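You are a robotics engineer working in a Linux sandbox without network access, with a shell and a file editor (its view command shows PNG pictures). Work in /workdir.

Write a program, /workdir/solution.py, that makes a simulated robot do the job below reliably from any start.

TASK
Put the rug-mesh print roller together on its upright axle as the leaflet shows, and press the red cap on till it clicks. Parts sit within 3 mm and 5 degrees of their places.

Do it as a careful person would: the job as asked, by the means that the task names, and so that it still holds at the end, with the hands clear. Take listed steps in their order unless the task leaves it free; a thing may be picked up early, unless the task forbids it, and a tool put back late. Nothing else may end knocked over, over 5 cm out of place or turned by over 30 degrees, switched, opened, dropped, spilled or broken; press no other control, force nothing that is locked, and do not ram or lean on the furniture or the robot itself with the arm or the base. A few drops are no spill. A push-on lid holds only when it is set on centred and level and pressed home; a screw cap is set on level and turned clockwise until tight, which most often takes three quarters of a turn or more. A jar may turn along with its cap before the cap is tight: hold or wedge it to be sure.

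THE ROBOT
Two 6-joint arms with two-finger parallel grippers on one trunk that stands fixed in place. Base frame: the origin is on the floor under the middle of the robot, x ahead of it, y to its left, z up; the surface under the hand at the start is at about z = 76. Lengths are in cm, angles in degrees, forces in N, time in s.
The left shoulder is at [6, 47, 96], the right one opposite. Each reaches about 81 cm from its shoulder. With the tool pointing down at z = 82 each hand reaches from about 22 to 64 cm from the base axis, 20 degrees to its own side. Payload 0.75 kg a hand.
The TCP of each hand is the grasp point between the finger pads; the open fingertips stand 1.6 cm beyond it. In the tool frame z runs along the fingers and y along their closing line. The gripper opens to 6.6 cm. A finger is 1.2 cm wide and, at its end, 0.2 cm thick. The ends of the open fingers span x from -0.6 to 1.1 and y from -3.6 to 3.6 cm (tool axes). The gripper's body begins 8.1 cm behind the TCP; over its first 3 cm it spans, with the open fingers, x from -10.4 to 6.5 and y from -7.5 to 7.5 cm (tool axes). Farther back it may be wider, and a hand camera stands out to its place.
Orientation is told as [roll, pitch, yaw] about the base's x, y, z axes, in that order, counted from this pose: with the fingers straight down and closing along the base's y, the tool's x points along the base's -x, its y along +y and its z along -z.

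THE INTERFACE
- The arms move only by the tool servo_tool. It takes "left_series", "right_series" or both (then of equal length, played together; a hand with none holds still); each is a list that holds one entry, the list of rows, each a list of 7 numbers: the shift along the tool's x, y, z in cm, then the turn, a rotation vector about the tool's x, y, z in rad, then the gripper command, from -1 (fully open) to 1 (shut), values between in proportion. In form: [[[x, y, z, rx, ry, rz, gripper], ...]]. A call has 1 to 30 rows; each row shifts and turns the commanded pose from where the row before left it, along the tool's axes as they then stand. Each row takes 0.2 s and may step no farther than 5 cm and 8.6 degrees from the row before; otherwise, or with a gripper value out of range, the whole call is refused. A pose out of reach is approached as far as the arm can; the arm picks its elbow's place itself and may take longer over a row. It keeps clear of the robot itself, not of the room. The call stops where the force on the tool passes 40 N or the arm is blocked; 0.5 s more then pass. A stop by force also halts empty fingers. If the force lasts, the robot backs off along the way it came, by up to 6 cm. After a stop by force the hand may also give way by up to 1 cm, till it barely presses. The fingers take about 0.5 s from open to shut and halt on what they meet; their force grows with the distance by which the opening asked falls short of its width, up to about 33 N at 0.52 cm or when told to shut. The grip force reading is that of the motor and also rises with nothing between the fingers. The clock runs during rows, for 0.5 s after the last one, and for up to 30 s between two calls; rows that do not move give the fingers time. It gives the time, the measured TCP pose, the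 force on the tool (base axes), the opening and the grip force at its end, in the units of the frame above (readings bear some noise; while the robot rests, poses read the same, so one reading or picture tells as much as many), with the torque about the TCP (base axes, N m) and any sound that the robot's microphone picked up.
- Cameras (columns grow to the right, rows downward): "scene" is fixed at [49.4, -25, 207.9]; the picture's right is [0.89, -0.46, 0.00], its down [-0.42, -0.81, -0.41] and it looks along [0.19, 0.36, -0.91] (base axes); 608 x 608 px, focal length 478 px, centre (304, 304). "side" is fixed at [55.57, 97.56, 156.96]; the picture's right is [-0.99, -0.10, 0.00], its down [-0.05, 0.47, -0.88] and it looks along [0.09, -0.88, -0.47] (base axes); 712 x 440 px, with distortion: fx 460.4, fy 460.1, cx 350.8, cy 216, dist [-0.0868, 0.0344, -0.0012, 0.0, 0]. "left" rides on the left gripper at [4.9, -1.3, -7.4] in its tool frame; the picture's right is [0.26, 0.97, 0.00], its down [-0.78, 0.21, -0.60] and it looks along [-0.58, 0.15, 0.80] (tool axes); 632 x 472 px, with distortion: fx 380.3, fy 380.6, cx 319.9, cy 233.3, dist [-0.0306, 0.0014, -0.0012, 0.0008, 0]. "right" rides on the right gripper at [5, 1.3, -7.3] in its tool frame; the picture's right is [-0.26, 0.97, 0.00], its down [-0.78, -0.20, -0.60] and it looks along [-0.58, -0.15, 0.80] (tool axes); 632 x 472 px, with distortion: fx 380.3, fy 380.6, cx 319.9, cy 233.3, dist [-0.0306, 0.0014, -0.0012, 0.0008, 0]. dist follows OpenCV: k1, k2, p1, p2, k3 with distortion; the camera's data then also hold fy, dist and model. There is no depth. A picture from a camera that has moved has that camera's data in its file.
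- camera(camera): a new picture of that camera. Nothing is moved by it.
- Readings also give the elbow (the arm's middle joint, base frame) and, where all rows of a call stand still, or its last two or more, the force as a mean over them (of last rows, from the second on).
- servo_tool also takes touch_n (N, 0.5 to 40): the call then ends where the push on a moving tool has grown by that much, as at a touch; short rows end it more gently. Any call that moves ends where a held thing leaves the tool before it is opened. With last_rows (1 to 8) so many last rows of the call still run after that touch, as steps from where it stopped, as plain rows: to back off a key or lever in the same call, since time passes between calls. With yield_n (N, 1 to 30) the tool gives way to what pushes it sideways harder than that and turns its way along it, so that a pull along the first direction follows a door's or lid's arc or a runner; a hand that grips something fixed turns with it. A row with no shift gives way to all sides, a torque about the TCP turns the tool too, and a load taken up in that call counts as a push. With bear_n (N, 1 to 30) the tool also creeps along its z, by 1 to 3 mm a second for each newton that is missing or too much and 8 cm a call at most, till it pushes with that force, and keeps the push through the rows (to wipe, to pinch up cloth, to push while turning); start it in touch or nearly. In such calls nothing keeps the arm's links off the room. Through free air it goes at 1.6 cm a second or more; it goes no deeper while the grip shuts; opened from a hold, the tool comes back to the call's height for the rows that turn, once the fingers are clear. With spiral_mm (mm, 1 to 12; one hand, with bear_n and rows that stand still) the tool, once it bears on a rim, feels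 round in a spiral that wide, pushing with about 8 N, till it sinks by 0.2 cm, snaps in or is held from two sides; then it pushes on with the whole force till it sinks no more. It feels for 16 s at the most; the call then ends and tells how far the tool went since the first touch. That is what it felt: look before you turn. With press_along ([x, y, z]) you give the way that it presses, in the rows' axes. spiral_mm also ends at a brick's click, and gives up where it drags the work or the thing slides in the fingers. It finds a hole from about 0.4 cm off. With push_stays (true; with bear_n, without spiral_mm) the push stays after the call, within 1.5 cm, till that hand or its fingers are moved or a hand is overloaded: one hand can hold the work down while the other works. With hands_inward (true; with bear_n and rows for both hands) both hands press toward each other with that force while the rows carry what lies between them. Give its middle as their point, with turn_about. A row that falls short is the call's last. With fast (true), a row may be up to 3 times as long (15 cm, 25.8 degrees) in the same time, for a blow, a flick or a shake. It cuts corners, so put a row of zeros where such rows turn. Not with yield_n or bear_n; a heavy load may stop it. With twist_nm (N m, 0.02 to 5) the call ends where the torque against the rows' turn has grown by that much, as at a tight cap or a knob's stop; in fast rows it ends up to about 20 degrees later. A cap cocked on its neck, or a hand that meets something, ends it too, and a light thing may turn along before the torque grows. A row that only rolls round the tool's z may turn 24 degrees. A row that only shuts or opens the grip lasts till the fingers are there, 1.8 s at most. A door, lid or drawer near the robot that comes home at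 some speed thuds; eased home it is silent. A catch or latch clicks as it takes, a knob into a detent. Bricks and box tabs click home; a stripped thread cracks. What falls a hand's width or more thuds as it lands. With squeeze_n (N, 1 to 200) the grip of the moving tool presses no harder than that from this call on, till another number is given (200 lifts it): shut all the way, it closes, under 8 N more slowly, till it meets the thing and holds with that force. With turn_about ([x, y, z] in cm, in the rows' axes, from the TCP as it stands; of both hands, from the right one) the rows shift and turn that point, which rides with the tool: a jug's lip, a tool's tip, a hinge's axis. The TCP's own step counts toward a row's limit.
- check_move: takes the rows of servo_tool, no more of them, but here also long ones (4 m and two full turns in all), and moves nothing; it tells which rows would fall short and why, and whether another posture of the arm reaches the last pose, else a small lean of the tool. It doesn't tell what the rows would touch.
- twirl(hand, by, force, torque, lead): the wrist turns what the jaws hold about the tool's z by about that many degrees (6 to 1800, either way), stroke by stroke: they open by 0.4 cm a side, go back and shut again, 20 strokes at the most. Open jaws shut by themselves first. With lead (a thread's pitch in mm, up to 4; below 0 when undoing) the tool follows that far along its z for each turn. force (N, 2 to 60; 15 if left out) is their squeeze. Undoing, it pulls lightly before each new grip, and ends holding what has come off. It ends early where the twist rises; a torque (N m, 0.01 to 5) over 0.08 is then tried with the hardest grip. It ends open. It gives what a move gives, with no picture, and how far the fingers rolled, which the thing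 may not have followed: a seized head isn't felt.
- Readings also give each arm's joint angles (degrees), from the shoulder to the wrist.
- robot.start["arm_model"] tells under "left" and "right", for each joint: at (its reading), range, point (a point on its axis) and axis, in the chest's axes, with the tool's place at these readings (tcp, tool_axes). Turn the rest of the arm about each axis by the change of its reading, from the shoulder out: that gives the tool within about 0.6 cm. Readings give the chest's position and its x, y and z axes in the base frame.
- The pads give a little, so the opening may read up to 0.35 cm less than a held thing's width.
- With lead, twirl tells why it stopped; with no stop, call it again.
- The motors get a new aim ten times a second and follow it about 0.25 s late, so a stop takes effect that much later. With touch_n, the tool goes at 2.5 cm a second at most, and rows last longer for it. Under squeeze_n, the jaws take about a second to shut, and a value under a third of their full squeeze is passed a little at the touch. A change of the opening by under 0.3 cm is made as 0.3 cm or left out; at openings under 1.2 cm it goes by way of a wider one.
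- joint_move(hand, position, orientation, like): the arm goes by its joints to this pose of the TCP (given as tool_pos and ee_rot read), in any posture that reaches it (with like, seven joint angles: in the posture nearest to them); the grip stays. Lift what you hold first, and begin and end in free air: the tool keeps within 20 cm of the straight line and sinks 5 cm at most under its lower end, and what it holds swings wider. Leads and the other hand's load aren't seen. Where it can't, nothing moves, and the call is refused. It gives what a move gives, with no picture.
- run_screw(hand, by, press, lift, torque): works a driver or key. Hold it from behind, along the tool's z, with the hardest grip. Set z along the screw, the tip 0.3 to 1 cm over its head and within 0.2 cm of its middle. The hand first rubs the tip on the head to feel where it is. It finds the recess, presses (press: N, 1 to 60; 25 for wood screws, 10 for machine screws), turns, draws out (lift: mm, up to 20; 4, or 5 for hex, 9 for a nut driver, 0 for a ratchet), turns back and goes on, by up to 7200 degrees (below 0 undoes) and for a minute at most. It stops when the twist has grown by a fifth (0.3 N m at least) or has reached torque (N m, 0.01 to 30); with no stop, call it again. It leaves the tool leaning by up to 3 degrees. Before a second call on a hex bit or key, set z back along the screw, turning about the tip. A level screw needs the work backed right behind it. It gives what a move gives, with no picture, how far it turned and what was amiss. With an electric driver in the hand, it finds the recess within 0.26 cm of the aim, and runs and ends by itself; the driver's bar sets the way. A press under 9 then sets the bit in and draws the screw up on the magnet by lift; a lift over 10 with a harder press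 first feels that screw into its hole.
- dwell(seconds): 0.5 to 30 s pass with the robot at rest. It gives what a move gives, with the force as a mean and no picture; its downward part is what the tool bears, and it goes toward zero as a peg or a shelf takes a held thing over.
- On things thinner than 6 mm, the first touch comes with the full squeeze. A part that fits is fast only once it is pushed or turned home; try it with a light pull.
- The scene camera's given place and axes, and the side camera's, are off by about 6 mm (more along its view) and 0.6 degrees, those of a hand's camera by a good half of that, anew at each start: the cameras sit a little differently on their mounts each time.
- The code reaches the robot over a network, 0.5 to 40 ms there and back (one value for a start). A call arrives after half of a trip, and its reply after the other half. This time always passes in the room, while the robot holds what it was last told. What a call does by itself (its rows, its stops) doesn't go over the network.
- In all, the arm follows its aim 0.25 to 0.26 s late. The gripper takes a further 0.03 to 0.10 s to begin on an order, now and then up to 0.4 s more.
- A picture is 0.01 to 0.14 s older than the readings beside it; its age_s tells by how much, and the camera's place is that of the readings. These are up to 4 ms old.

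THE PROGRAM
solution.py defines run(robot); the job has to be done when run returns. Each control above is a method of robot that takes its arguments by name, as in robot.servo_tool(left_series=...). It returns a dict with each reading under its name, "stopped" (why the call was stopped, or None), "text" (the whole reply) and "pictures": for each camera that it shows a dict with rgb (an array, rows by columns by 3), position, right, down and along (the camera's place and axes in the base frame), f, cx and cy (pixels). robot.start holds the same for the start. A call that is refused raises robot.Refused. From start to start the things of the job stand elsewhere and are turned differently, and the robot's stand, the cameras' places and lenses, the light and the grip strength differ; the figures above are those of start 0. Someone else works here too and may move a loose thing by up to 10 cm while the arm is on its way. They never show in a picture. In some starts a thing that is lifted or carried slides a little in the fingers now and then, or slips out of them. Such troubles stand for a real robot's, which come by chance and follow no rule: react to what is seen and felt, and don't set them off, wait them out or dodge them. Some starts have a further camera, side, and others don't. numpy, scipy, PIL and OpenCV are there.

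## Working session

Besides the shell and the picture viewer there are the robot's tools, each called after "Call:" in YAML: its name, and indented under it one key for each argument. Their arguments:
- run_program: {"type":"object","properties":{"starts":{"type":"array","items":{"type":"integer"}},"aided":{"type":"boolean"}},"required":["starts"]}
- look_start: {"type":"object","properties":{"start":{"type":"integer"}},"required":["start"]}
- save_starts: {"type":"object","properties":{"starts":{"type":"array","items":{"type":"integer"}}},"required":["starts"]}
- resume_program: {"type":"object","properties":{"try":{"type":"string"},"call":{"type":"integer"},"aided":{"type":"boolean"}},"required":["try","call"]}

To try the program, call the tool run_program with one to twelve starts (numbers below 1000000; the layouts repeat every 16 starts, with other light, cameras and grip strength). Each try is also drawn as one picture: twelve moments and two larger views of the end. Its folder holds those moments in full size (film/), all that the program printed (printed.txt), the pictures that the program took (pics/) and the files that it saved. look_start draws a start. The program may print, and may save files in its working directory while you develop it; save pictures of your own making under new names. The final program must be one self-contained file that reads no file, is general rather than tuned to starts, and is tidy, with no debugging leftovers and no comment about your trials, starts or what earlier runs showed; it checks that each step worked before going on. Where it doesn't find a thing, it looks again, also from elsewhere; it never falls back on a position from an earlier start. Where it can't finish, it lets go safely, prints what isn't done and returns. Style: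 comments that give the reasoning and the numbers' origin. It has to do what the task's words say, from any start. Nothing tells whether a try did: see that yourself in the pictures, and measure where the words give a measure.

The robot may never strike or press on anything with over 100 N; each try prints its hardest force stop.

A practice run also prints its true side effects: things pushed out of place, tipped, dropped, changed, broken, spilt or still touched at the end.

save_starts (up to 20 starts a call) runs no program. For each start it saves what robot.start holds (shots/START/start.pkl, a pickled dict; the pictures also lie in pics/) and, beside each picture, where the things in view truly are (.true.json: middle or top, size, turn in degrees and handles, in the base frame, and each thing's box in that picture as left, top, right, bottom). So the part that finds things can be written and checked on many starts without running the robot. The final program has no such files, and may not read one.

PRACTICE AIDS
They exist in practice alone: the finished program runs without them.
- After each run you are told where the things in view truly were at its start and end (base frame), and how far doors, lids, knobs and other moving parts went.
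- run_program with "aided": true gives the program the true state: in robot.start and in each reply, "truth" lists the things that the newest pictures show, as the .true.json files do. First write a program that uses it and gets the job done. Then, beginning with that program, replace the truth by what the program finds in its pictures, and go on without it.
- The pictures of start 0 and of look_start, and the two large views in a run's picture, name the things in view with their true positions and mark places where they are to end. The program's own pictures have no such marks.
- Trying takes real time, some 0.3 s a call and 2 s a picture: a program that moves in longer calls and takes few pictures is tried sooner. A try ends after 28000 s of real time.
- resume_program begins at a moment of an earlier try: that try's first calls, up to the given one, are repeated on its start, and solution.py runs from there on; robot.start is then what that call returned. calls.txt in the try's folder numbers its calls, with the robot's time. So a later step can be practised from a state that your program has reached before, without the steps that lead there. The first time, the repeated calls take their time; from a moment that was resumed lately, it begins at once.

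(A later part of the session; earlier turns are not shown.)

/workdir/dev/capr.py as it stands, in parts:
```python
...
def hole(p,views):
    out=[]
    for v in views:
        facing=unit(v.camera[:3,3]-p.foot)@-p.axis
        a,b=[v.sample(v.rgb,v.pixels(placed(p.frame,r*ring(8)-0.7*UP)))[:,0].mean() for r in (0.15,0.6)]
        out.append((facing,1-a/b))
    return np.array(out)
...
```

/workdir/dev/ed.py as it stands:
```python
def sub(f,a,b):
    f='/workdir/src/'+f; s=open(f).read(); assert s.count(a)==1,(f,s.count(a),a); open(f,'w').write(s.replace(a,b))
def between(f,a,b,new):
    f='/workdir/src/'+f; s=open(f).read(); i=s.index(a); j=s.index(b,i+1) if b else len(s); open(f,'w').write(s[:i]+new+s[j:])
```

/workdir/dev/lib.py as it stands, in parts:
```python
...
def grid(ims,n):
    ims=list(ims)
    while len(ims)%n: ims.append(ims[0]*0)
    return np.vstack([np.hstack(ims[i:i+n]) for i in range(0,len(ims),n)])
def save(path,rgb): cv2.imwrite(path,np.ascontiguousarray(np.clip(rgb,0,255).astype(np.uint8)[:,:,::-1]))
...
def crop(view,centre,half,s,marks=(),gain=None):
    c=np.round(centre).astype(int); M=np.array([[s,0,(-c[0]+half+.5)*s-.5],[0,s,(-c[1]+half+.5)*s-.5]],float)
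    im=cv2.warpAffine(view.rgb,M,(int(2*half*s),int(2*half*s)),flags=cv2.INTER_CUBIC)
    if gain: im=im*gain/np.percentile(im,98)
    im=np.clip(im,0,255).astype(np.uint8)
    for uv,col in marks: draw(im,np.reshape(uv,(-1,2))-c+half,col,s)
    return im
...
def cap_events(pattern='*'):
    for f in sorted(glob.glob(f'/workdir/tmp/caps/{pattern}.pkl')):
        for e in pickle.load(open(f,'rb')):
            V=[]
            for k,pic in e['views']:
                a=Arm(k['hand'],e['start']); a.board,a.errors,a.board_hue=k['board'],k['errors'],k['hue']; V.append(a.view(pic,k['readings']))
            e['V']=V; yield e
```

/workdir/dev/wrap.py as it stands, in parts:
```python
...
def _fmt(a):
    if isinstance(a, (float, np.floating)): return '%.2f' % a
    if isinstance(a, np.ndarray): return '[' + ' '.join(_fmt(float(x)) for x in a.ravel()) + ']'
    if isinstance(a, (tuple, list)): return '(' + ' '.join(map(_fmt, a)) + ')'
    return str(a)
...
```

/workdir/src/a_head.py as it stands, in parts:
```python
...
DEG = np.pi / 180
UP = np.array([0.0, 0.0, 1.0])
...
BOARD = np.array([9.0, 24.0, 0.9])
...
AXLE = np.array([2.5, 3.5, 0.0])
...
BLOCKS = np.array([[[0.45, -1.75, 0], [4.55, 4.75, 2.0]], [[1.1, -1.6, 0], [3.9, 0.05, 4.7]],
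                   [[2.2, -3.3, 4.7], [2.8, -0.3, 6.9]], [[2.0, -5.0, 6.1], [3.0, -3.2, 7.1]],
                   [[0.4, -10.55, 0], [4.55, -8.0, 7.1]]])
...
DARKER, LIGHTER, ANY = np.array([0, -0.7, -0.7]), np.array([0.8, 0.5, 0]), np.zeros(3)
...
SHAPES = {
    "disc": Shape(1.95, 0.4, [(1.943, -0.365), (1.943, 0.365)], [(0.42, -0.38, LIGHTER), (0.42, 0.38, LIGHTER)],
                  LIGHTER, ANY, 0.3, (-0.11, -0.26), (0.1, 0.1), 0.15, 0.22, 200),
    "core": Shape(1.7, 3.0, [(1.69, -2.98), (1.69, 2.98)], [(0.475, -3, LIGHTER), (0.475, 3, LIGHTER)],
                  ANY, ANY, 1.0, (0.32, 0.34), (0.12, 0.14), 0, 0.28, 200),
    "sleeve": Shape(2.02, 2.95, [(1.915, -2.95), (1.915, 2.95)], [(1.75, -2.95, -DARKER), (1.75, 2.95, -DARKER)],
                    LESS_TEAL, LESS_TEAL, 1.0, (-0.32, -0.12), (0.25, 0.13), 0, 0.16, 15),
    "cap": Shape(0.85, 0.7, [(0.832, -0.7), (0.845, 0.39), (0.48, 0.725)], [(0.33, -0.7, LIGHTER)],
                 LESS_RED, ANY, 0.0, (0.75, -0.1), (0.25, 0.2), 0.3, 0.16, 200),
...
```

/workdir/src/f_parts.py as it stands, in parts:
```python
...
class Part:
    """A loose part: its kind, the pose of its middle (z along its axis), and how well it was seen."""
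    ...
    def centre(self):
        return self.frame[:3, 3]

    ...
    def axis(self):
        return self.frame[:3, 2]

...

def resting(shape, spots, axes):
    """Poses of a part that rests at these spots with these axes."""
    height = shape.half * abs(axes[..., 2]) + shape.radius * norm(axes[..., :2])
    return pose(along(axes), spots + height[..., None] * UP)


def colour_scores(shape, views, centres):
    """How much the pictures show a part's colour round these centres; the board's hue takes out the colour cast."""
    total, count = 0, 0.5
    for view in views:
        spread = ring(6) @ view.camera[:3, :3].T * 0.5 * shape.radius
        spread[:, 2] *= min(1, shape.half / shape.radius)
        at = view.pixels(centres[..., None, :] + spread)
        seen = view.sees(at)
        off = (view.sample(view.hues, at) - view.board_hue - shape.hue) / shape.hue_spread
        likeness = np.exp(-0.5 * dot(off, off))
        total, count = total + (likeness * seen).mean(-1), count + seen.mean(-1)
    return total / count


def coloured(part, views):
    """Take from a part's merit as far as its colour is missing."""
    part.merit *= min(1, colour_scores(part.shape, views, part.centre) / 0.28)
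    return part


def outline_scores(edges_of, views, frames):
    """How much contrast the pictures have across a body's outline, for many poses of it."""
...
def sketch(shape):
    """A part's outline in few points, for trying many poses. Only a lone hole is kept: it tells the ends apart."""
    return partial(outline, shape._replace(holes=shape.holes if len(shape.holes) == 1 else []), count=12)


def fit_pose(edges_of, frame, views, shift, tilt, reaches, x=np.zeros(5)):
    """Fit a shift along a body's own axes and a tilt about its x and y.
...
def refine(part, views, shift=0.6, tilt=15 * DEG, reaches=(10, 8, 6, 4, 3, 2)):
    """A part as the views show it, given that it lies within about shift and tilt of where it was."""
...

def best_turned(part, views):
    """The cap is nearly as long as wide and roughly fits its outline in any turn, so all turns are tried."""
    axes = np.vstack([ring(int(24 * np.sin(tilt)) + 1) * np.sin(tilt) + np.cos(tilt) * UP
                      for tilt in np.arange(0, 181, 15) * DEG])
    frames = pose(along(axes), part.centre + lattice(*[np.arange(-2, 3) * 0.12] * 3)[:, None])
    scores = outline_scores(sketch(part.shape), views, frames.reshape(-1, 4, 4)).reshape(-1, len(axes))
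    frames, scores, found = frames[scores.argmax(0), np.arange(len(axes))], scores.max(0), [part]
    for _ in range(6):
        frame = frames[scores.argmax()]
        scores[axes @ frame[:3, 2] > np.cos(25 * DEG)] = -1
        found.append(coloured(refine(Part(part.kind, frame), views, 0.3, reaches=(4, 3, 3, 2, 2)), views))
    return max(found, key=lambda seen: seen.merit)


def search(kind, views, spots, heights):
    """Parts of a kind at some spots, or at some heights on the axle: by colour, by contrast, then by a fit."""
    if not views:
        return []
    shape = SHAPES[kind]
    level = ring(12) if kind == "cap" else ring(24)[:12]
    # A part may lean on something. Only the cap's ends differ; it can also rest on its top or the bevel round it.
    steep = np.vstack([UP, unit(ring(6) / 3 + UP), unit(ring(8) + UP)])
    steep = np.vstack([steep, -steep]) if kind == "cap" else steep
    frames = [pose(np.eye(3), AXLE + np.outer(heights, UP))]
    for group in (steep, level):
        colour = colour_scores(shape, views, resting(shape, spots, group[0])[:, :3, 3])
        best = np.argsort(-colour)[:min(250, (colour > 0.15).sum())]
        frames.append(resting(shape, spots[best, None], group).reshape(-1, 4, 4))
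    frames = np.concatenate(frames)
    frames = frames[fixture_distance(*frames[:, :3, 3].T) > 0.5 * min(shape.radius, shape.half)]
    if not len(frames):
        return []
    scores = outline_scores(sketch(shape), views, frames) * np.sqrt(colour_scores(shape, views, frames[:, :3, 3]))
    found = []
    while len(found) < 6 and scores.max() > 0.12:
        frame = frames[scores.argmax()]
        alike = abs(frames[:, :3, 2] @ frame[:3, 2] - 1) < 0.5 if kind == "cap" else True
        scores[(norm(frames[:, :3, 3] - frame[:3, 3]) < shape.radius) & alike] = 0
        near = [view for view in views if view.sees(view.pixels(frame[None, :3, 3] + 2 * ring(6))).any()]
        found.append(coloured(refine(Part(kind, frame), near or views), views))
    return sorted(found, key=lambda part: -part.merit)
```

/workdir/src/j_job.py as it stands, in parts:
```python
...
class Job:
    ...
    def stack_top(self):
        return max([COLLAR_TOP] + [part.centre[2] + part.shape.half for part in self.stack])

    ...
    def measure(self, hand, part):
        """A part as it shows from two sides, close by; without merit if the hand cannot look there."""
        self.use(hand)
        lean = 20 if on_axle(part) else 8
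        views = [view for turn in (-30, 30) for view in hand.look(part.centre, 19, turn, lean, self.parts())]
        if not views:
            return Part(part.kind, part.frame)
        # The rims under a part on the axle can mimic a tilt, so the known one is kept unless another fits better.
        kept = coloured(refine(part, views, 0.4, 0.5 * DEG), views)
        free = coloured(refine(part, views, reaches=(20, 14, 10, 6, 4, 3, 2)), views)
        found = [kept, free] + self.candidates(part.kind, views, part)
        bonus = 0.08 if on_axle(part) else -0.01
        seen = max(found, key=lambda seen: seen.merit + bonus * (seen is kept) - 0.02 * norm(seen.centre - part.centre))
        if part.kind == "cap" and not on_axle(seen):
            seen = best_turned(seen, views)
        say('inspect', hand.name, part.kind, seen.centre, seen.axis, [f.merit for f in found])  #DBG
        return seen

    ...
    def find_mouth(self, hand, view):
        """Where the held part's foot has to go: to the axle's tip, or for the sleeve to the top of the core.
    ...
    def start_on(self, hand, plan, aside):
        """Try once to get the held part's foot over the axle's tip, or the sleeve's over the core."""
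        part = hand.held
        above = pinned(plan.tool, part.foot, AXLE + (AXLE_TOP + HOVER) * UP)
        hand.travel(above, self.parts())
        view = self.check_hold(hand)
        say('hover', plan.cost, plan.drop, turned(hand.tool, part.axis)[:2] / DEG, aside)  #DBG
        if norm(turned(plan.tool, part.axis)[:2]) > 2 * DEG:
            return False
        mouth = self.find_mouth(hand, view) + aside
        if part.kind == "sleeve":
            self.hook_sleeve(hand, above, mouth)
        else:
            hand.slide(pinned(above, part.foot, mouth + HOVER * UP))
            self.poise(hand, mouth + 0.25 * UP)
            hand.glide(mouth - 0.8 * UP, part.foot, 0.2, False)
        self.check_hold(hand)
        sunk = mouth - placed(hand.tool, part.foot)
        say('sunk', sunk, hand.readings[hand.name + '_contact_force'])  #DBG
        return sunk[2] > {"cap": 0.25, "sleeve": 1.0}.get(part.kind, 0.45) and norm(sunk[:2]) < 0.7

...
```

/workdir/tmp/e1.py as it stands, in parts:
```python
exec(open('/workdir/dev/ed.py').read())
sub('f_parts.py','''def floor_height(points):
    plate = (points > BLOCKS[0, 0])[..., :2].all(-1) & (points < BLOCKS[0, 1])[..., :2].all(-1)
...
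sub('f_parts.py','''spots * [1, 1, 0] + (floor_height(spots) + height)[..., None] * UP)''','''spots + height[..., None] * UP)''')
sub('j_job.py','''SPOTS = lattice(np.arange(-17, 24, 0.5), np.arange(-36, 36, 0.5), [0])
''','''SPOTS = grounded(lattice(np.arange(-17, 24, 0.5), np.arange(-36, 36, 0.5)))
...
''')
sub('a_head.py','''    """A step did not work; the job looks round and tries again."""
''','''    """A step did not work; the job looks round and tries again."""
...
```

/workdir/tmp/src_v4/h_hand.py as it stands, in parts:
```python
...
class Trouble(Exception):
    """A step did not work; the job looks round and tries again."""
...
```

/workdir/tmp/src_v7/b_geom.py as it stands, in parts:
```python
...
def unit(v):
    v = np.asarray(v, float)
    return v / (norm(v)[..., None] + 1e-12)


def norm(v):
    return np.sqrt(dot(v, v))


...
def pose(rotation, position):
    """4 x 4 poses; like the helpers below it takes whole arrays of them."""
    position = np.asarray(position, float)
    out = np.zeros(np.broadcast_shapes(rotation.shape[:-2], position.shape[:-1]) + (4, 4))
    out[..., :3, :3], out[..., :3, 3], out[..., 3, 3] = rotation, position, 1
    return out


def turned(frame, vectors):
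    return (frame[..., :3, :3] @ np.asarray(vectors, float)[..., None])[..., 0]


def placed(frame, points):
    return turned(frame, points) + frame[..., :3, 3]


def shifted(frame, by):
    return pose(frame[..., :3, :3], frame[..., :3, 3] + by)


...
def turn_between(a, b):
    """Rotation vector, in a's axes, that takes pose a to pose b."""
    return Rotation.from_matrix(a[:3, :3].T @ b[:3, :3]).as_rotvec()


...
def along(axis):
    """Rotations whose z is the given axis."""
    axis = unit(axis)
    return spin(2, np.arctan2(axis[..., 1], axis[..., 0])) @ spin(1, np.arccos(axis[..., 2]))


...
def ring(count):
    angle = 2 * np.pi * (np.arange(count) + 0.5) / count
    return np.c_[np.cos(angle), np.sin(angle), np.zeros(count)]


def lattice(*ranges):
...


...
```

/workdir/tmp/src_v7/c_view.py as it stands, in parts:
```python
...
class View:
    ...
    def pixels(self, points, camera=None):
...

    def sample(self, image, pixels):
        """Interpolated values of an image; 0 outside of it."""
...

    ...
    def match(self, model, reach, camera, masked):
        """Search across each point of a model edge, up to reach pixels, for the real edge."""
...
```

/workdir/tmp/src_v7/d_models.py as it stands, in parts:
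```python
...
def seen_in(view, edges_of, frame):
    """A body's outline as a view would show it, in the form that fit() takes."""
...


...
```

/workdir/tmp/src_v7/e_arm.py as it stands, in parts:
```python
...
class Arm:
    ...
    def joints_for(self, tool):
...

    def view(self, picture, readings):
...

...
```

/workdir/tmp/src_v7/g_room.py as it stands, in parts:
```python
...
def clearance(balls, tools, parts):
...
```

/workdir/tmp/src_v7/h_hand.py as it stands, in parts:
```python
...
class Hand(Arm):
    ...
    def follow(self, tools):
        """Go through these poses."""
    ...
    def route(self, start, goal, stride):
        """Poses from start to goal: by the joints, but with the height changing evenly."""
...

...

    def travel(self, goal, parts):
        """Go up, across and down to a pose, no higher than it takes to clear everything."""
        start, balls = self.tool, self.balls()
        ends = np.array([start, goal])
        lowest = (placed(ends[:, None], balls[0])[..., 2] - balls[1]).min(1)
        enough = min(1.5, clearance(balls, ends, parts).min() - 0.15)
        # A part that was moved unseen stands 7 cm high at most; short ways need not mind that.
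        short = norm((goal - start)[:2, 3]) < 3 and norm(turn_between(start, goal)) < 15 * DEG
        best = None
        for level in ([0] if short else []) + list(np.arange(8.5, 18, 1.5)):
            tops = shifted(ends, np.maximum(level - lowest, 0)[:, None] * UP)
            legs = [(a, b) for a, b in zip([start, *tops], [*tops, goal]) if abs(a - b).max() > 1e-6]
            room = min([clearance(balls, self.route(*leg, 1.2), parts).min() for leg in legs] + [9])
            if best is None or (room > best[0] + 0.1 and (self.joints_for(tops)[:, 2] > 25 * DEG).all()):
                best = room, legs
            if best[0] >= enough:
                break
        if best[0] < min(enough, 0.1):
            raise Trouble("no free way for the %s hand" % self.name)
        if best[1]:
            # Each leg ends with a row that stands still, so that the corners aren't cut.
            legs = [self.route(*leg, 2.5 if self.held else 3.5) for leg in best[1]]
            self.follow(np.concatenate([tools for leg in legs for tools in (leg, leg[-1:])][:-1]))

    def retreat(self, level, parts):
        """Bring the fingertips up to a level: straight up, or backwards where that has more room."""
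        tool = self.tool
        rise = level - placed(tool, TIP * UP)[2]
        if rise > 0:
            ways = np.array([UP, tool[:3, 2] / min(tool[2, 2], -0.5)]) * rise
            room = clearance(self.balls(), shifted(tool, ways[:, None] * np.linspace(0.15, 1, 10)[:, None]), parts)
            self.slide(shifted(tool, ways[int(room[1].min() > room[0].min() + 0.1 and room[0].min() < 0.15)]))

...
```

View /workdir/tmp/a.png

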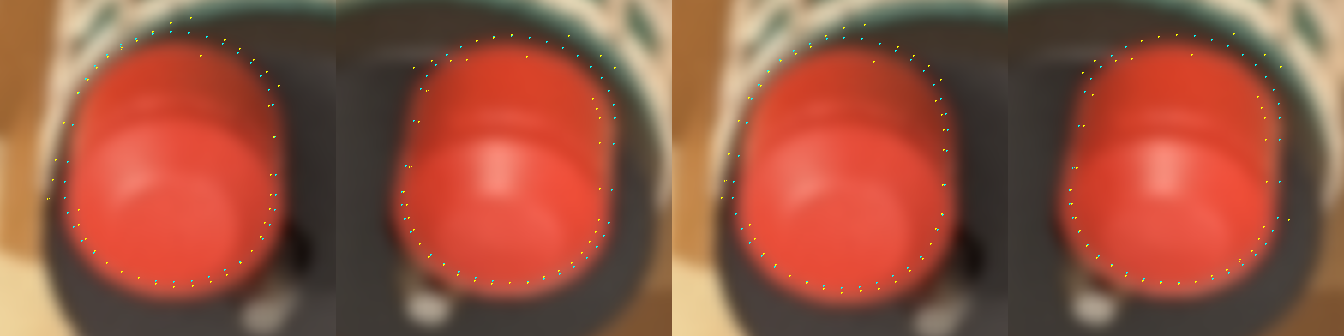

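```bash
cd /workdir && cp -r src tmp/src_v8 && cat > tmp/e2.py <<'E'
exec(open('/workdir/dev/ed.py').read())
sub('a_head.py','[(0.33, -0.7, LIGHTER)]','[(0.38, -0.7, LIGHTER)]')
between('f_parts.py','def resting(','def colour_scores','''def depth(shape, axes):
    """How far below its middle a part with these axes reaches."""
    radii, heights = np.transpose(shape.rims)
    return (radii * norm(axes[..., None, :2]) - heights * axes[..., 2:]).max(-1)


def resting(shape, spots, axes):
    """Poses of a part that rests at these spots with these axes."""
    return pose(along(axes), spots + depth(shape, axes)[..., None] * UP)


''')
between('f_parts.py','def best_turned(','def search(','''def hole_darkness(cap, views):
    """How much darker the cap's hole is than the face round it: 0.6 if it is really there and in sight."""
    facing = [view for view in views if unit(cap.foot - view.camera[:3, 3]) @ cap.axis > 0.4]
    circles = placed(cap.frame, np.multiply.outer([0.15, 0.6], ring(8)) - cap.shape.half * UP)
    reds = [view.sample(view.rgb, view.pixels(circles))[..., 0].mean(1) + 1 for view in facing]
    return max([0] + [1 - inner / outer for inner, outer in reds])


def best_turned(cap, views, floors):
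    """The cap is nearly as long as wide and roughly fits its outline in any turn, so all turns are tried.

    A wrong turn fits only if it floats or sinks in by some 3 mm, and it does not explain a dark hole.
    """
    floor = min(floors, key=lambda height: abs(cap.centre[2] - cap.shape.radius - height))
    axes = np.vstack([ring(int(24 * np.sin(tilt)) + 1) * np.sin(tilt) + np.cos(tilt) * UP
                      for tilt in np.arange(0, 181, 15) * DEG])
    spots = np.r_[cap.centre[:2], floor] + 0.12 * lattice(np.arange(-3, 4), np.arange(-3, 4), [-1, 0, 1])
    frames = resting(cap.shape, spots[:, None], axes)
    scores = outline_scores(sketch(cap.shape), views, frames.reshape(-1, 4, 4)).reshape(-1, len(axes))
    frames, scores, found = frames[scores.argmax(0), np.arange(len(axes))], scores.max(0), [cap]
    for _ in range(6):
        frame = frames[scores.argmax()]
        scores[axes @ frame[:3, 2] > np.cos(25 * DEG)] = -1
        found.append(coloured(refine(Part(cap.kind, frame), views, 0.3, reaches=(4, 3, 3, 2, 2)), views))

    def credit(seen):
        afloat = abs(seen.centre[2] - depth(seen.shape, seen.axis) - floor)
        return seen.merit - 0.4 * min(afloat, 0.5) + 0.25 * hole_darkness(seen, views)

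    say('turns', *[(credit(f), f.merit, f.axis[2]) for f in sorted(found, key=credit)[::-1]])  #DBG
    return max(found, key=credit)


''')
sub('j_job.py','''            seen = best_turned(seen, views)
''','''            seen = best_turned(seen, views, [0, BOARD[2], BLOCKS[0, 1, 2], self.stack_top()])
''')
E
python tmp/e2.py; cat > dev/capr2.py <<'E'
exec(open('/workdir/dev/lib.py').read())
only=eval(sys.argv[1]) if len(sys.argv)>1 else None
if len(sys.argv)>2: SHAPES['cap']=SHAPES['cap']._replace(tint=np.array(eval(sys.argv[2]),float))
last=[]
def say(*a): last[:]=a
n=-1
for e in cap_events():
    if norm((e['c']-AXLE)[:2])<0.5 and e['a'][2]>0.95 and abs(e['c'][2]-11.05)<0.2: continue
    n+=1
    if n in (61,69,70,71,72,73,77,78,79,80,81) or (only and n not in only): continue
    p=coloured(refine(Part('cap',pose(along(e['a']),e['c'])),e['V'],0.3),e['V'])
    q=best_turned(p,e['V'],[0,.9,2,10.25]); T=last[1:]
    other=[t for t in T if abs(np.arccos(np.clip(t[2],-1,1))-np.arccos(np.clip(T[0][2],-1,1)))>0.35]
    margin=T[0][0]-other[0][0] if other else 1
    if only or margin<0.17 or q.axis@e['a']<0.95: print(n,'was %.2f now %.2f z %.2f'%(e['a'][2],q.axis[2],q.centre[2]),'margin %.2f'%margin,_fmt(T[0]),_fmt(other[:2]),flush=True)
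E
time python dev/capr2.py
```

```text
2 was -0.02 now -0.02 z 0.78 margin 0.15 (0.63 0.66 -0.02) ((0.48 0.55 0.35) (0.48 0.58 0.37))
27 was 0.99 now 0.18 z 0.78 margin 0.12 (0.68 0.75 0.18) ((0.56 0.59 0.99) (0.49 0.58 0.91))
28 was 0.03 now 0.03 z 0.85 margin 0.11 (0.69 0.69 0.03) ((0.58 0.64 0.39) (0.54 0.57 0.89))
59 was 0.69 now -0.73 z 1.81 margin 0.36 (1.04 0.89 -0.73) ((0.68 0.71 0.66) (0.66 0.69 0.61))
60 was 1.00 now 0.20 z 11.27 margin 0.17 (0.70 0.60 0.20) ((0.54 0.55 -0.39) (0.49 0.50 0.96))
64 was 0.01 now 0.01 z 1.73 margin 0.16 (0.82 0.83 0.01) ((0.66 0.68 0.90) (0.64 0.67 0.85))
65 was 0.05 now 0.06 z 1.74 margin 0.12 (0.78 0.80 0.06) ((0.67 0.71 0.55) (0.55 0.64 0.64))
67 was 0.05 now 0.06 z 1.81 margin 0.08 (0.79 0.81 0.06) ((0.71 0.73 0.48) (0.63 0.68 0.66))
74 was -0.03 now -0.03 z 0.82 margin 0.13 (0.70 0.72 -0.03) ((0.57 0.61 0.85) (0.52 0.57 0.63))
83 was 1.00 now -1.00 z 1.63 margin 0.27 (1.03 0.87 -1.00) ((0.76 0.85 0.99) (0.74 0.85 1.00))
85 was 0.15 now 0.97 z 10.96 margin 0.01 (0.52 0.59 0.97) ((0.51 0.64 0.56) (0.48 0.65 0.17))
86 was 0.02 now 0.02 z 1.73 margin 0.15 (0.79 0.79 0.02) ((0.64 0.69 0.67) (0.55 0.56 -0.69))
90 was 1.00 now -1.00 z 1.70 margin 0.29 (1.02 0.88 -1.00) ((0.73 0.86 1.00) (0.72 0.86 1.00))
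92 was 0.01 now 0.02 z 1.81 margin 0.16 (0.79 0.81 0.02) ((0.62 0.67 0.65) (0.52 0.64 0.37))
98 was 0.06 now 0.06 z 1.71 margin 0.12 (0.79 0.81 0.06) ((0.67 0.72 0.50) (0.57 0.67 0.68))
99 was -0.02 now -0.02 z 0.76 margin 0.13 (0.68 0.72 -0.02) ((0.55 0.58 0.83) (0.53 0.62 0.34))
101 was 1.00 now 0.99 z 10.95 margin 0.15 (0.71 0.75 0.99) ((0.56 0.64 0.03) (0.51 0.64 0.55))
real	2m19.526s
user	2m11.098s
sys	0m12.574s
```

```bash
cd /workdir && python dev/capr2.py "[60,85,94,101,2,28,67,83,4,32,47]" "[0,0,0]"; echo; python dev/capr2.py "[60,85,94,101]" "[-0.7,0,0]"; echo;  python dev/capr2.py "[60,85,94,101,2,28,67,83,4,32,47]"
```

```text
2 was -0.02 now 0.08 z 0.78 margin 0.25 (0.83 0.87 0.08) ((0.58 0.68 0.51) (0.56 0.63 0.85))
4 was 1.00 now 1.00 z 1.71 margin 0.26 (0.84 0.87 1.00) ((0.58 0.71 0.08) (0.56 0.67 0.01))
28 was 0.03 now 0.05 z 0.81 margin 0.26 (0.84 0.86 0.05) ((0.58 0.66 0.75) (0.57 0.66 0.55))
32 was 1.00 now 1.00 z 1.61 margin 0.31 (0.86 0.86 1.00) ((0.55 0.69 0.05) (0.52 0.70 0.11))
47 was 1.00 now 1.00 z 1.64 margin 0.27 (0.87 0.87 1.00) ((0.60 0.70 0.91) (0.57 0.72 0.11))
60 was 1.00 now 0.11 z 11.10 margin 0.27 (0.95 0.86 0.11) ((0.68 0.72 0.93) (0.65 0.66 0.92))
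67 was 0.05 now 0.05 z 1.82 margin 0.25 (0.79 0.81 0.05) ((0.54 0.55 0.91) (0.49 0.52 0.88))
83 was 1.00 now -1.00 z 1.64 margin 0.28 (1.03 0.87 -1.00) ((0.75 0.85 1.00) (0.74 0.85 1.00))
85 was 0.15 now 1.00 z 11.09 margin 0.17 (0.77 0.80 1.00) ((0.60 0.70 0.20) (0.60 0.62 0.91))
94 was 0.99 now 1.00 z 11.09 margin 0.21 (0.81 0.86 1.00) ((0.60 0.60 0.62) (0.55 0.58 0.44))
101 was 1.00 now 1.00 z 11.07 margin 0.23 (0.81 0.85 1.00) ((0.58 0.67 0.09) (0.57 0.67 0.17))

60 was 1.00 now 0.11 z 11.11 margin 0.29 (0.86 0.77 0.11) ((0.57 0.58 0.93) (0.57 0.60 0.98))
85 was 0.15 now 1.00 z 11.05 margin 0.27 (0.80 0.83 1.00) ((0.53 0.66 0.16) (0.52 0.63 0.10))
94 was 0.99 now 0.99 z 11.07 margin 0.11 (0.62 0.62 0.99) ((0.51 0.54 0.12) (0.51 0.58 -0.08))
101 was 1.00 now 0.98 z 11.09 margin 0.26 (0.71 0.71 0.98) ((0.45 0.50 -0.10) (0.44 0.55 0.30))

2 was -0.02 now -0.02 z 0.78 margin 0.15 (0.63 0.66 -0.02) ((0.48 0.55 0.35) (0.48 0.58 0.37))
4 was 1.00 now 1.00 z 1.70 margin 0.26 (0.79 0.81 1.00) ((0.53 0.65 0.06) (0.52 0.63 0.03))
28 was 0.03 now 0.03 z 0.85 margin 0.11 (0.69 0.69 0.03) ((0.58 0.64 0.39) (0.54 0.57 0.89))
32 was 1.00 now 1.00 z 1.62 margin 0.29 (0.80 0.81 1.00) ((0.51 0.63 0.05) (0.49 0.65 0.01))
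47 was 1.00 now 1.00 z 1.64 margin 0.29 (0.82 0.83 1.00) ((0.54 0.65 0.02) (0.51 0.56 0.10))
60 was 1.00 now 0.20 z 11.27 margin 0.17 (0.70 0.60 0.20) ((0.54 0.55 -0.39) (0.49 0.50 0.96))
67 was 0.05 now 0.06 z 1.81 margin 0.08 (0.79 0.81 0.06) ((0.71 0.73 0.48) (0.63 0.68 0.66))
83 was 1.00 now -1.00 z 1.63 margin 0.27 (1.03 0.87 -1.00) ((0.76 0.85 0.99) (0.74 0.85 1.00))
85 was 0.15 now 0.97 z 10.96 margin 0.01 (0.52 0.59 0.97) ((0.51 0.64 0.56) (0.48 0.65 0.17))
94 was 0.99 now 0.98 z 11.12 margin 0.23 (0.75 0.76 0.98) ((0.52 0.62 0.05) (0.51 0.60 0.10))
101 was 1.00 now 0.99 z 10.95 margin 0.15 (0.71 0.75 0.99) ((0.56 0.64 0.03) (0.51 0.64 0.55))
```

```bash
cd /workdir && cat > tmp/e3.py <<'E'
exec(open('/workdir/dev/ed.py').read())
between('f_parts.py','def best_turned(','def search(','''def best_turned(cap, views, floors):
    """The cap is nearly as long as wide and roughly fits its outline in any turn, so all turns are tried.

    A wrong turn fits only if it floats or sinks in by some 3 mm, and it does not explain a dark hole.
    Edges of any tint count here, as the cap may lie in a shadow or on the dark disc.
    """
    shape = cap.shape._replace(tint=ANY)
    floor = min(floors, key=lambda height: abs(cap.centre[2] - shape.radius - height))
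    axes = np.vstack([ring(int(24 * np.sin(tilt)) + 1) * np.sin(tilt) + np.cos(tilt) * UP
                      for tilt in np.arange(0, 181, 15) * DEG])
    spots = np.r_[cap.centre[:2], floor] + 0.12 * lattice(np.arange(-3, 4), np.arange(-3, 4), [-1, 0, 1])
    frames = resting(shape, spots[:, None], axes)
    scores = outline_scores(sketch(shape), views, frames.reshape(-1, 4, 4)).reshape(-1, len(axes))
    frames, scores, guesses = frames[scores.argmax(0), np.arange(len(axes))], scores.max(0), [cap.frame]
    for _ in range(6):
        guesses.append(frames[scores.argmax()])
        scores[axes @ guesses[-1][:3, 2] > np.cos(25 * DEG)] = -1
    fits = [fit_pose(partial(outline, shape), frame, views, 0.3, 15 * DEG, (4, 3, 3, 2, 2)) for frame in guesses]
    found = [coloured(Part(cap.kind, frame, merit), views) for _, frame, merit in fits]

    def credit(seen):
        afloat = abs(seen.centre[2] - depth(shape, seen.axis) - floor)
        return seen.merit - 0.4 * min(afloat, 0.5) + 0.25 * hole_darkness(seen, views)

    say('turns', *[(credit(f), f.merit, f.axis[2]) for f in sorted(found, key=credit)[::-1]])  #DBG
    return max(found, key=credit)


''')
between('h_hand.py','    def travel(','    def retreat(','''    def travel(self, goal, parts):
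        """Go up, across and down to a pose, no higher than it takes to clear everything by 1.5 cm."""
        start, balls = self.tool, self.balls()
        ends = np.array([start, goal])
        lowest = (placed(ends[:, None], balls[0])[..., 2] - balls[1]).min(1)
        # Only a short way, and the ways up and down, may be as tight as the ends are.
        tight = min(1.5, clearance(balls, ends, parts).min() - 0.15)
        short = norm((goal - start)[:2, 3]) < 3 and norm(turn_between(start, goal)) < 15 * DEG
        best = None
        # A part that was moved unseen stands 7 cm high at most; short ways need not mind that.
        for level in ([0] if short else []) + list(np.arange(8.5, 18, 1.5)):
            tops = shifted(ends, np.maximum(level - lowest, 0)[:, None] * UP)
            room = clearance(balls, np.array([tops[0], *self.route(*tops, 1.2)]), parts).min()
            if best is None or (room > best[0] + 0.1 and (self.joints_for(tops)[:, 2] > 25 * DEG).all()):
                best = room, tops
            if best[0] >= (1.5 if level else tight):
                break
        legs = [(a, b) for a, b in zip([start, *best[1]], [*best[1], goal]) if abs(a - b).max() > 1e-6]
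        if any(clearance(balls, self.route(*leg, 1.2), parts).min() < min(tight, 0.1) for leg in legs):
            raise Trouble("no free way for the %s hand" % self.name)
        if legs:
            # Each leg ends with a row that stands still, so that the corners aren't cut.
            legs = [self.route(*leg, 2.5 if self.held else 3.5) for leg in legs]
            self.follow(np.concatenate([tools for leg in legs for tools in (leg, leg[-1:])][:-1]))

''')
sub('j_job.py','''        if norm(turned(plan.tool, part.axis)[:2]) > 2 * DEG:
            return False
        mouth = self.find_mouth(hand, view) + aside
''','''        mouth = self.find_mouth(hand, view) + aside
        # A part that has turned in the fingers meanwhile needs a new plan.
        if turned(plan.tool, part.axis)[2] < np.cos(2 * DEG):
            return False
''')
E
python tmp/e3.py; time python dev/capr2.py
```

```text
27 was 0.99 now 0.98 z 0.96 margin 0.03 (0.60 0.65 0.98) ((0.57 0.68 0.80) (0.55 0.66 0.47))
59 was 0.69 now -0.73 z 1.81 margin 0.34 (1.03 0.88 -0.73) ((0.69 0.71 0.66) (0.64 0.67 0.72))
60 was 1.00 now 0.11 z 11.11 margin 0.27 (0.95 0.86 0.11) ((0.69 0.73 0.92) (0.67 0.70 0.94))
64 was 0.01 now 0.02 z 1.73 margin 0.15 (0.83 0.84 0.02) ((0.68 0.70 0.90) (0.64 0.71 0.86))
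65 was 0.05 now 0.06 z 1.73 margin 0.11 (0.79 0.81 0.06) ((0.68 0.73 0.55) (0.56 0.65 0.63))
74 was -0.03 now 0.06 z 0.81 margin 0.14 (0.85 0.87 0.06) ((0.71 0.60 -0.47) (0.62 0.63 -0.34))
83 was 1.00 now -1.00 z 1.65 margin 0.28 (1.03 0.86 -1.00) ((0.75 0.85 1.00) (0.74 0.86 1.00))
85 was 0.15 now 1.00 z 11.09 margin 0.17 (0.77 0.80 1.00) ((0.61 0.70 0.21) (0.59 0.64 0.24))
90 was 1.00 now -1.00 z 1.70 margin 0.29 (1.03 0.88 -1.00) ((0.73 0.86 1.00) (0.72 0.86 1.00))
92 was 0.01 now 0.01 z 1.82 margin 0.16 (0.78 0.81 0.01) ((0.61 0.67 0.66) (0.61 0.66 0.64))
94 was 0.99 now 1.00 z 11.09 margin 0.16 (0.82 0.86 1.00) ((0.66 0.70 0.86) (0.52 0.59 0.82))
98 was 0.06 now 0.06 z 1.71 margin 0.11 (0.79 0.82 0.06) ((0.68 0.74 0.52) (0.56 0.64 0.65))
real	2m28.696s
user	2m20.703s
sys	0m12.314s
```

```bash
cd /workdir && cat > tmp/r3.py <<'E'
exec(open('/workdir/dev/lib.py').read())
for e in cap_events('015_start222'):
    if e['n']==392: c2,a2=e['c'],e['a']; say(c2,a2)
for e in cap_events('015_start222'):
    if e['n']!=60: continue
    V=e['V']; say(e['c'],e['a']); sh=SHAPES['cap']._replace(tint=ANY)
    _,f,m=fit_pose(partial(outline,sh),pose(along(a2),c2),V,0.5,15*DEG,(8,6,4,3,3,2,2)); say('true',f[:3,3],f[:3,2],m)
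    say(outline_scores(sketch(sh),V,f[None]),outline_scores(sketch(SHAPES['cap']),V,f[None]))
    p=coloured(refine(Part('cap',pose(along(e['a']),e['c'])),e['V'],0.3),e['V']); say(p.centre,p.axis,p.merit)
    say(outline_scores(sketch(sh),V,p.frame[None]),outline_scores(sketch(SHAPES['cap']),V,p.frame[None]))
    ims=[]
    for fr in (f,p.frame):
        for v in V:
            _,m,cam,_=seen_in(v,partial(outline,sh),fr); uv=v.pixels(m.points,cam)
            ims.append(crop(v,v.pixels(p.centre[None])[0],28,6,[(uv[m.weight>0]+d,(0,255,255)) for d in (0,[.17,0],[0,.17])],gain=235))
    save('tmp/a.png',grid(ims,4))
E
python tmp/r3.py
```

```text
[-10.41 -4.62 0.85] [-1.00 0.03 0.03]
[-10.35 -4.76 0.91] [-0.10 -0.14 0.99]
true [-10.43 -4.71 0.77] [-1.00 0.06 0.06] 0.86
[0.80] [0.76]
[-10.32 -4.77 0.92] [-0.02 -0.16 0.99] 0.59
[0.76] [0.69]
```

View /workdir/tmp/a.png

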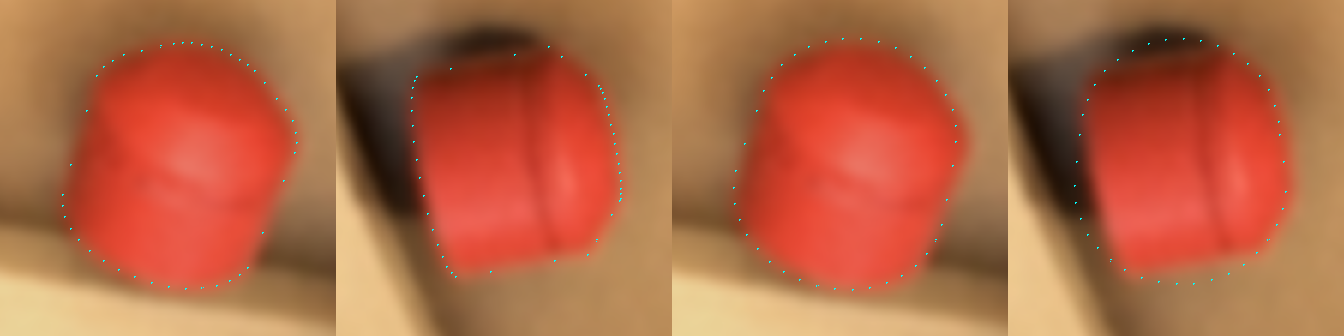

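```bash
cd /workdir && cat > tmp/e4.py <<'E'
exec(open('/workdir/dev/ed.py').read())
between('f_parts.py','    axes = np.vstack([ring(int(24','    fits = [fit_pose','''    axes = np.vstack([ring(int(14 * np.sin(tilt)) + 1) * np.sin(tilt) + np.cos(tilt) * UP
                      for tilt in np.arange(0, 181, 30) * DEG])
    spots = np.r_[cap.centre[:2], floor] + 0.12 * lattice(np.arange(-3, 4), np.arange(-3, 4), [-1, 0, 1])
    guesses = [frames[outline_scores(sketch(shape), views, frames).argmax()]
               for frames in resting(shape, spots, axes[:, None])] + [cap.frame]
''')
sub('f_parts.py','''really there and in sight."""''','''really there and in sight."""''')
sub('f_parts.py','''[..., 0].mean(1) + 1 for view in facing]
    return max([0] + [1 - inner / outer for inner, outer in reds])''','''[..., 0] + 1 for view in facing]
    return max([0] + [1 - inner.max() / outer.min() for inner, outer in reds])''')
sub('f_parts.py','0.6 if it is really','about a half if it is really')
sub('f_parts.py',"sorted(found, key=credit)[::-1]])","sorted(found, key=credit)[::-1][:TURNS_TOLD]])")
E
python tmp/e4.py; sed -i 's/\[:TURNS_TOLD\]/[:30]/' src/f_parts.py; time python dev/capr2.py "[2,27,28,59,60,64,65,67,74,83,85,86,90,92,94,98,99,101,0,4,39,66]"
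```

```text
0 was 1.00 now 1.00 z 0.70 margin 0.23 (0.86 0.87 1.00) ((0.63 0.72 0.46) (0.61 0.71 0.82))
2 was -0.02 now 0.06 z 0.77 margin 0.19 (0.83 0.87 0.06) ((0.64 0.65 0.95) (0.62 0.65 0.95))
4 was 1.00 now 1.00 z 1.70 margin 0.26 (0.85 0.87 1.00) ((0.60 0.69 -1.00) (0.59 0.68 -1.00))
27 was 0.99 now 0.07 z 0.78 margin 0.20 (0.83 0.87 0.07) ((0.63 0.64 -0.64) (0.60 0.65 0.98))
28 was 0.03 now 0.04 z 0.81 margin 0.17 (0.85 0.87 0.04) ((0.67 0.68 0.86) (0.64 0.64 0.59))
39 was 1.00 now 1.00 z 0.79 margin 0.22 (0.84 0.85 1.00) ((0.62 0.67 -0.00) (0.62 0.68 0.50))
59 was 0.69 now -0.74 z 1.81 margin 0.15 (1.01 0.89 -0.74) ((0.86 0.87 0.73) (0.85 0.87 0.72))
60 was 1.00 now 0.11 z 11.11 margin 0.20 (0.88 0.86 0.11) ((0.69 0.71 0.89) (0.67 0.70 0.94))
64 was 0.01 now 0.02 z 1.73 margin 0.14 (0.83 0.84 0.02) ((0.69 0.72 0.88) (0.65 0.72 0.90))
65 was 0.05 now 0.06 z 1.73 margin 0.10 (0.79 0.81 0.06) ((0.69 0.74 0.54) (0.63 0.65 -0.37))
66 was 1.00 now 1.00 z 0.82 margin 0.15 (0.84 0.86 1.00) ((0.69 0.74 0.51) (0.64 0.73 0.42))
67 was 0.05 now 0.05 z 1.82 margin 0.05 (0.79 0.81 0.05) ((0.74 0.74 0.47) (0.64 0.68 0.65))
74 was -0.03 now 0.05 z 0.81 margin 0.14 (0.85 0.87 0.05) ((0.71 0.71 0.93) (0.67 0.75 0.42))
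83 was 1.00 now -1.00 z 1.63 margin 0.26 (1.02 0.87 -1.00) ((0.76 0.85 1.00) (0.75 0.86 1.00))
85 was 0.15 now 0.99 z 11.11 margin 0.13 (0.78 0.79 0.99) ((0.65 0.69 -0.16) (0.64 0.70 0.03))
86 was 0.02 now 0.01 z 1.73 margin 0.07 (0.80 0.81 0.01) ((0.73 0.76 0.43) (0.67 0.74 0.50))
90 was 1.00 now -1.00 z 1.70 margin 0.26 (1.00 0.88 -1.00) ((0.73 0.86 1.00) (0.73 0.85 1.00))
92 was 0.01 now 0.01 z 1.81 margin 0.06 (0.78 0.81 0.01) ((0.72 0.73 0.49) (0.63 0.66 0.86))
94 was 0.99 now 1.00 z 11.09 margin 0.18 (0.82 0.86 1.00) ((0.64 0.70 -1.00) (0.62 0.69 -1.00))
98 was 0.06 now 0.06 z 1.72 margin 0.10 (0.80 0.82 0.06) ((0.70 0.75 0.50) (0.68 0.74 0.50))
99 was -0.02 now 0.05 z 0.79 margin 0.19 (0.84 0.87 0.05) ((0.65 0.66 0.93) (0.64 0.67 0.92))
101 was 1.00 now 1.00 z 11.07 margin 0.21 (0.82 0.85 1.00) ((0.61 0.69 -1.00) (0.60 0.68 -1.00))
real	1m42.476s
user	1m42.452s
sys	0m0.927s
```

```bash
cd /workdir && python - <<'E'
exec(open('/workdir/dev/ed.py').read())
sub('f_parts.py','''        return seen.merit - 0.4 * min(afloat, 0.5) + 0.25 * hole_darkness(seen, views)
''','''        # Unless it leans on something, it rests on its foot, its side, its bevel or its top.
        leaning = abs(seen.axis[2] - [1, 0, -0.74, -1]).min() > 0.15
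        return seen.merit - 0.4 * min(afloat, 0.5) - 0.05 * leaning + 0.25 * hole_darkness(seen, views)
''')
import glob,re,collections
import numpy as np
D=collections.defaultdict(list)
for f in glob.glob('runs/01[45]_*/notes.txt'):
    H=[];plan=None
    for l in open(f):
        m=re.match(r'\s*\d+ hold (\w+) \[.*?\] moved \[.*?\] (\S+) (\S+)',l)
        if m: H.append((m[1],float(m[2]),float(m[3])))
        if ' hover ' in l: plan=H[-2]; first=H[-1]
        if ' mouth ' in l: D[plan[0]].append((np.hypot(first[1]-plan[1],first[2]-plan[2]),np.hypot(H[-1][1]-plan[1],H[-1][2]-plan[2])))
for k,v in D.items(): v=np.array(v); print(k,len(v),v.max(0).round(1),(v[:,1]>2).sum(),np.sort(v[:,1])[-6:].round(1))
E
```

```text
disc 50 [1.6 3.4] 2 [1.3 1.5 1.7 1.7 2.6 3.4]
core 23 [1.1 1.2] 0 [1.  1.  1.  1.  1.1 1.2]
sleeve 23 [0.3 3. ] 1 [0.2 0.3 0.3 0.3 0.3 3. ]
cap 24 [0.  0.1] 0 [0.  0.  0.  0.  0.  0.1]
```

```bash
cd /workdir && sed -i 's/\[::-1\]\[:30\]/[::-1][:5]/' src/f_parts.py && cp -r src tmp/src_v9 && python dev/build.py final && cp solution.py tmp/final_v9.py && python dev/build.py dev/drop.py
```

```text
1836 lines
1925 lines
```

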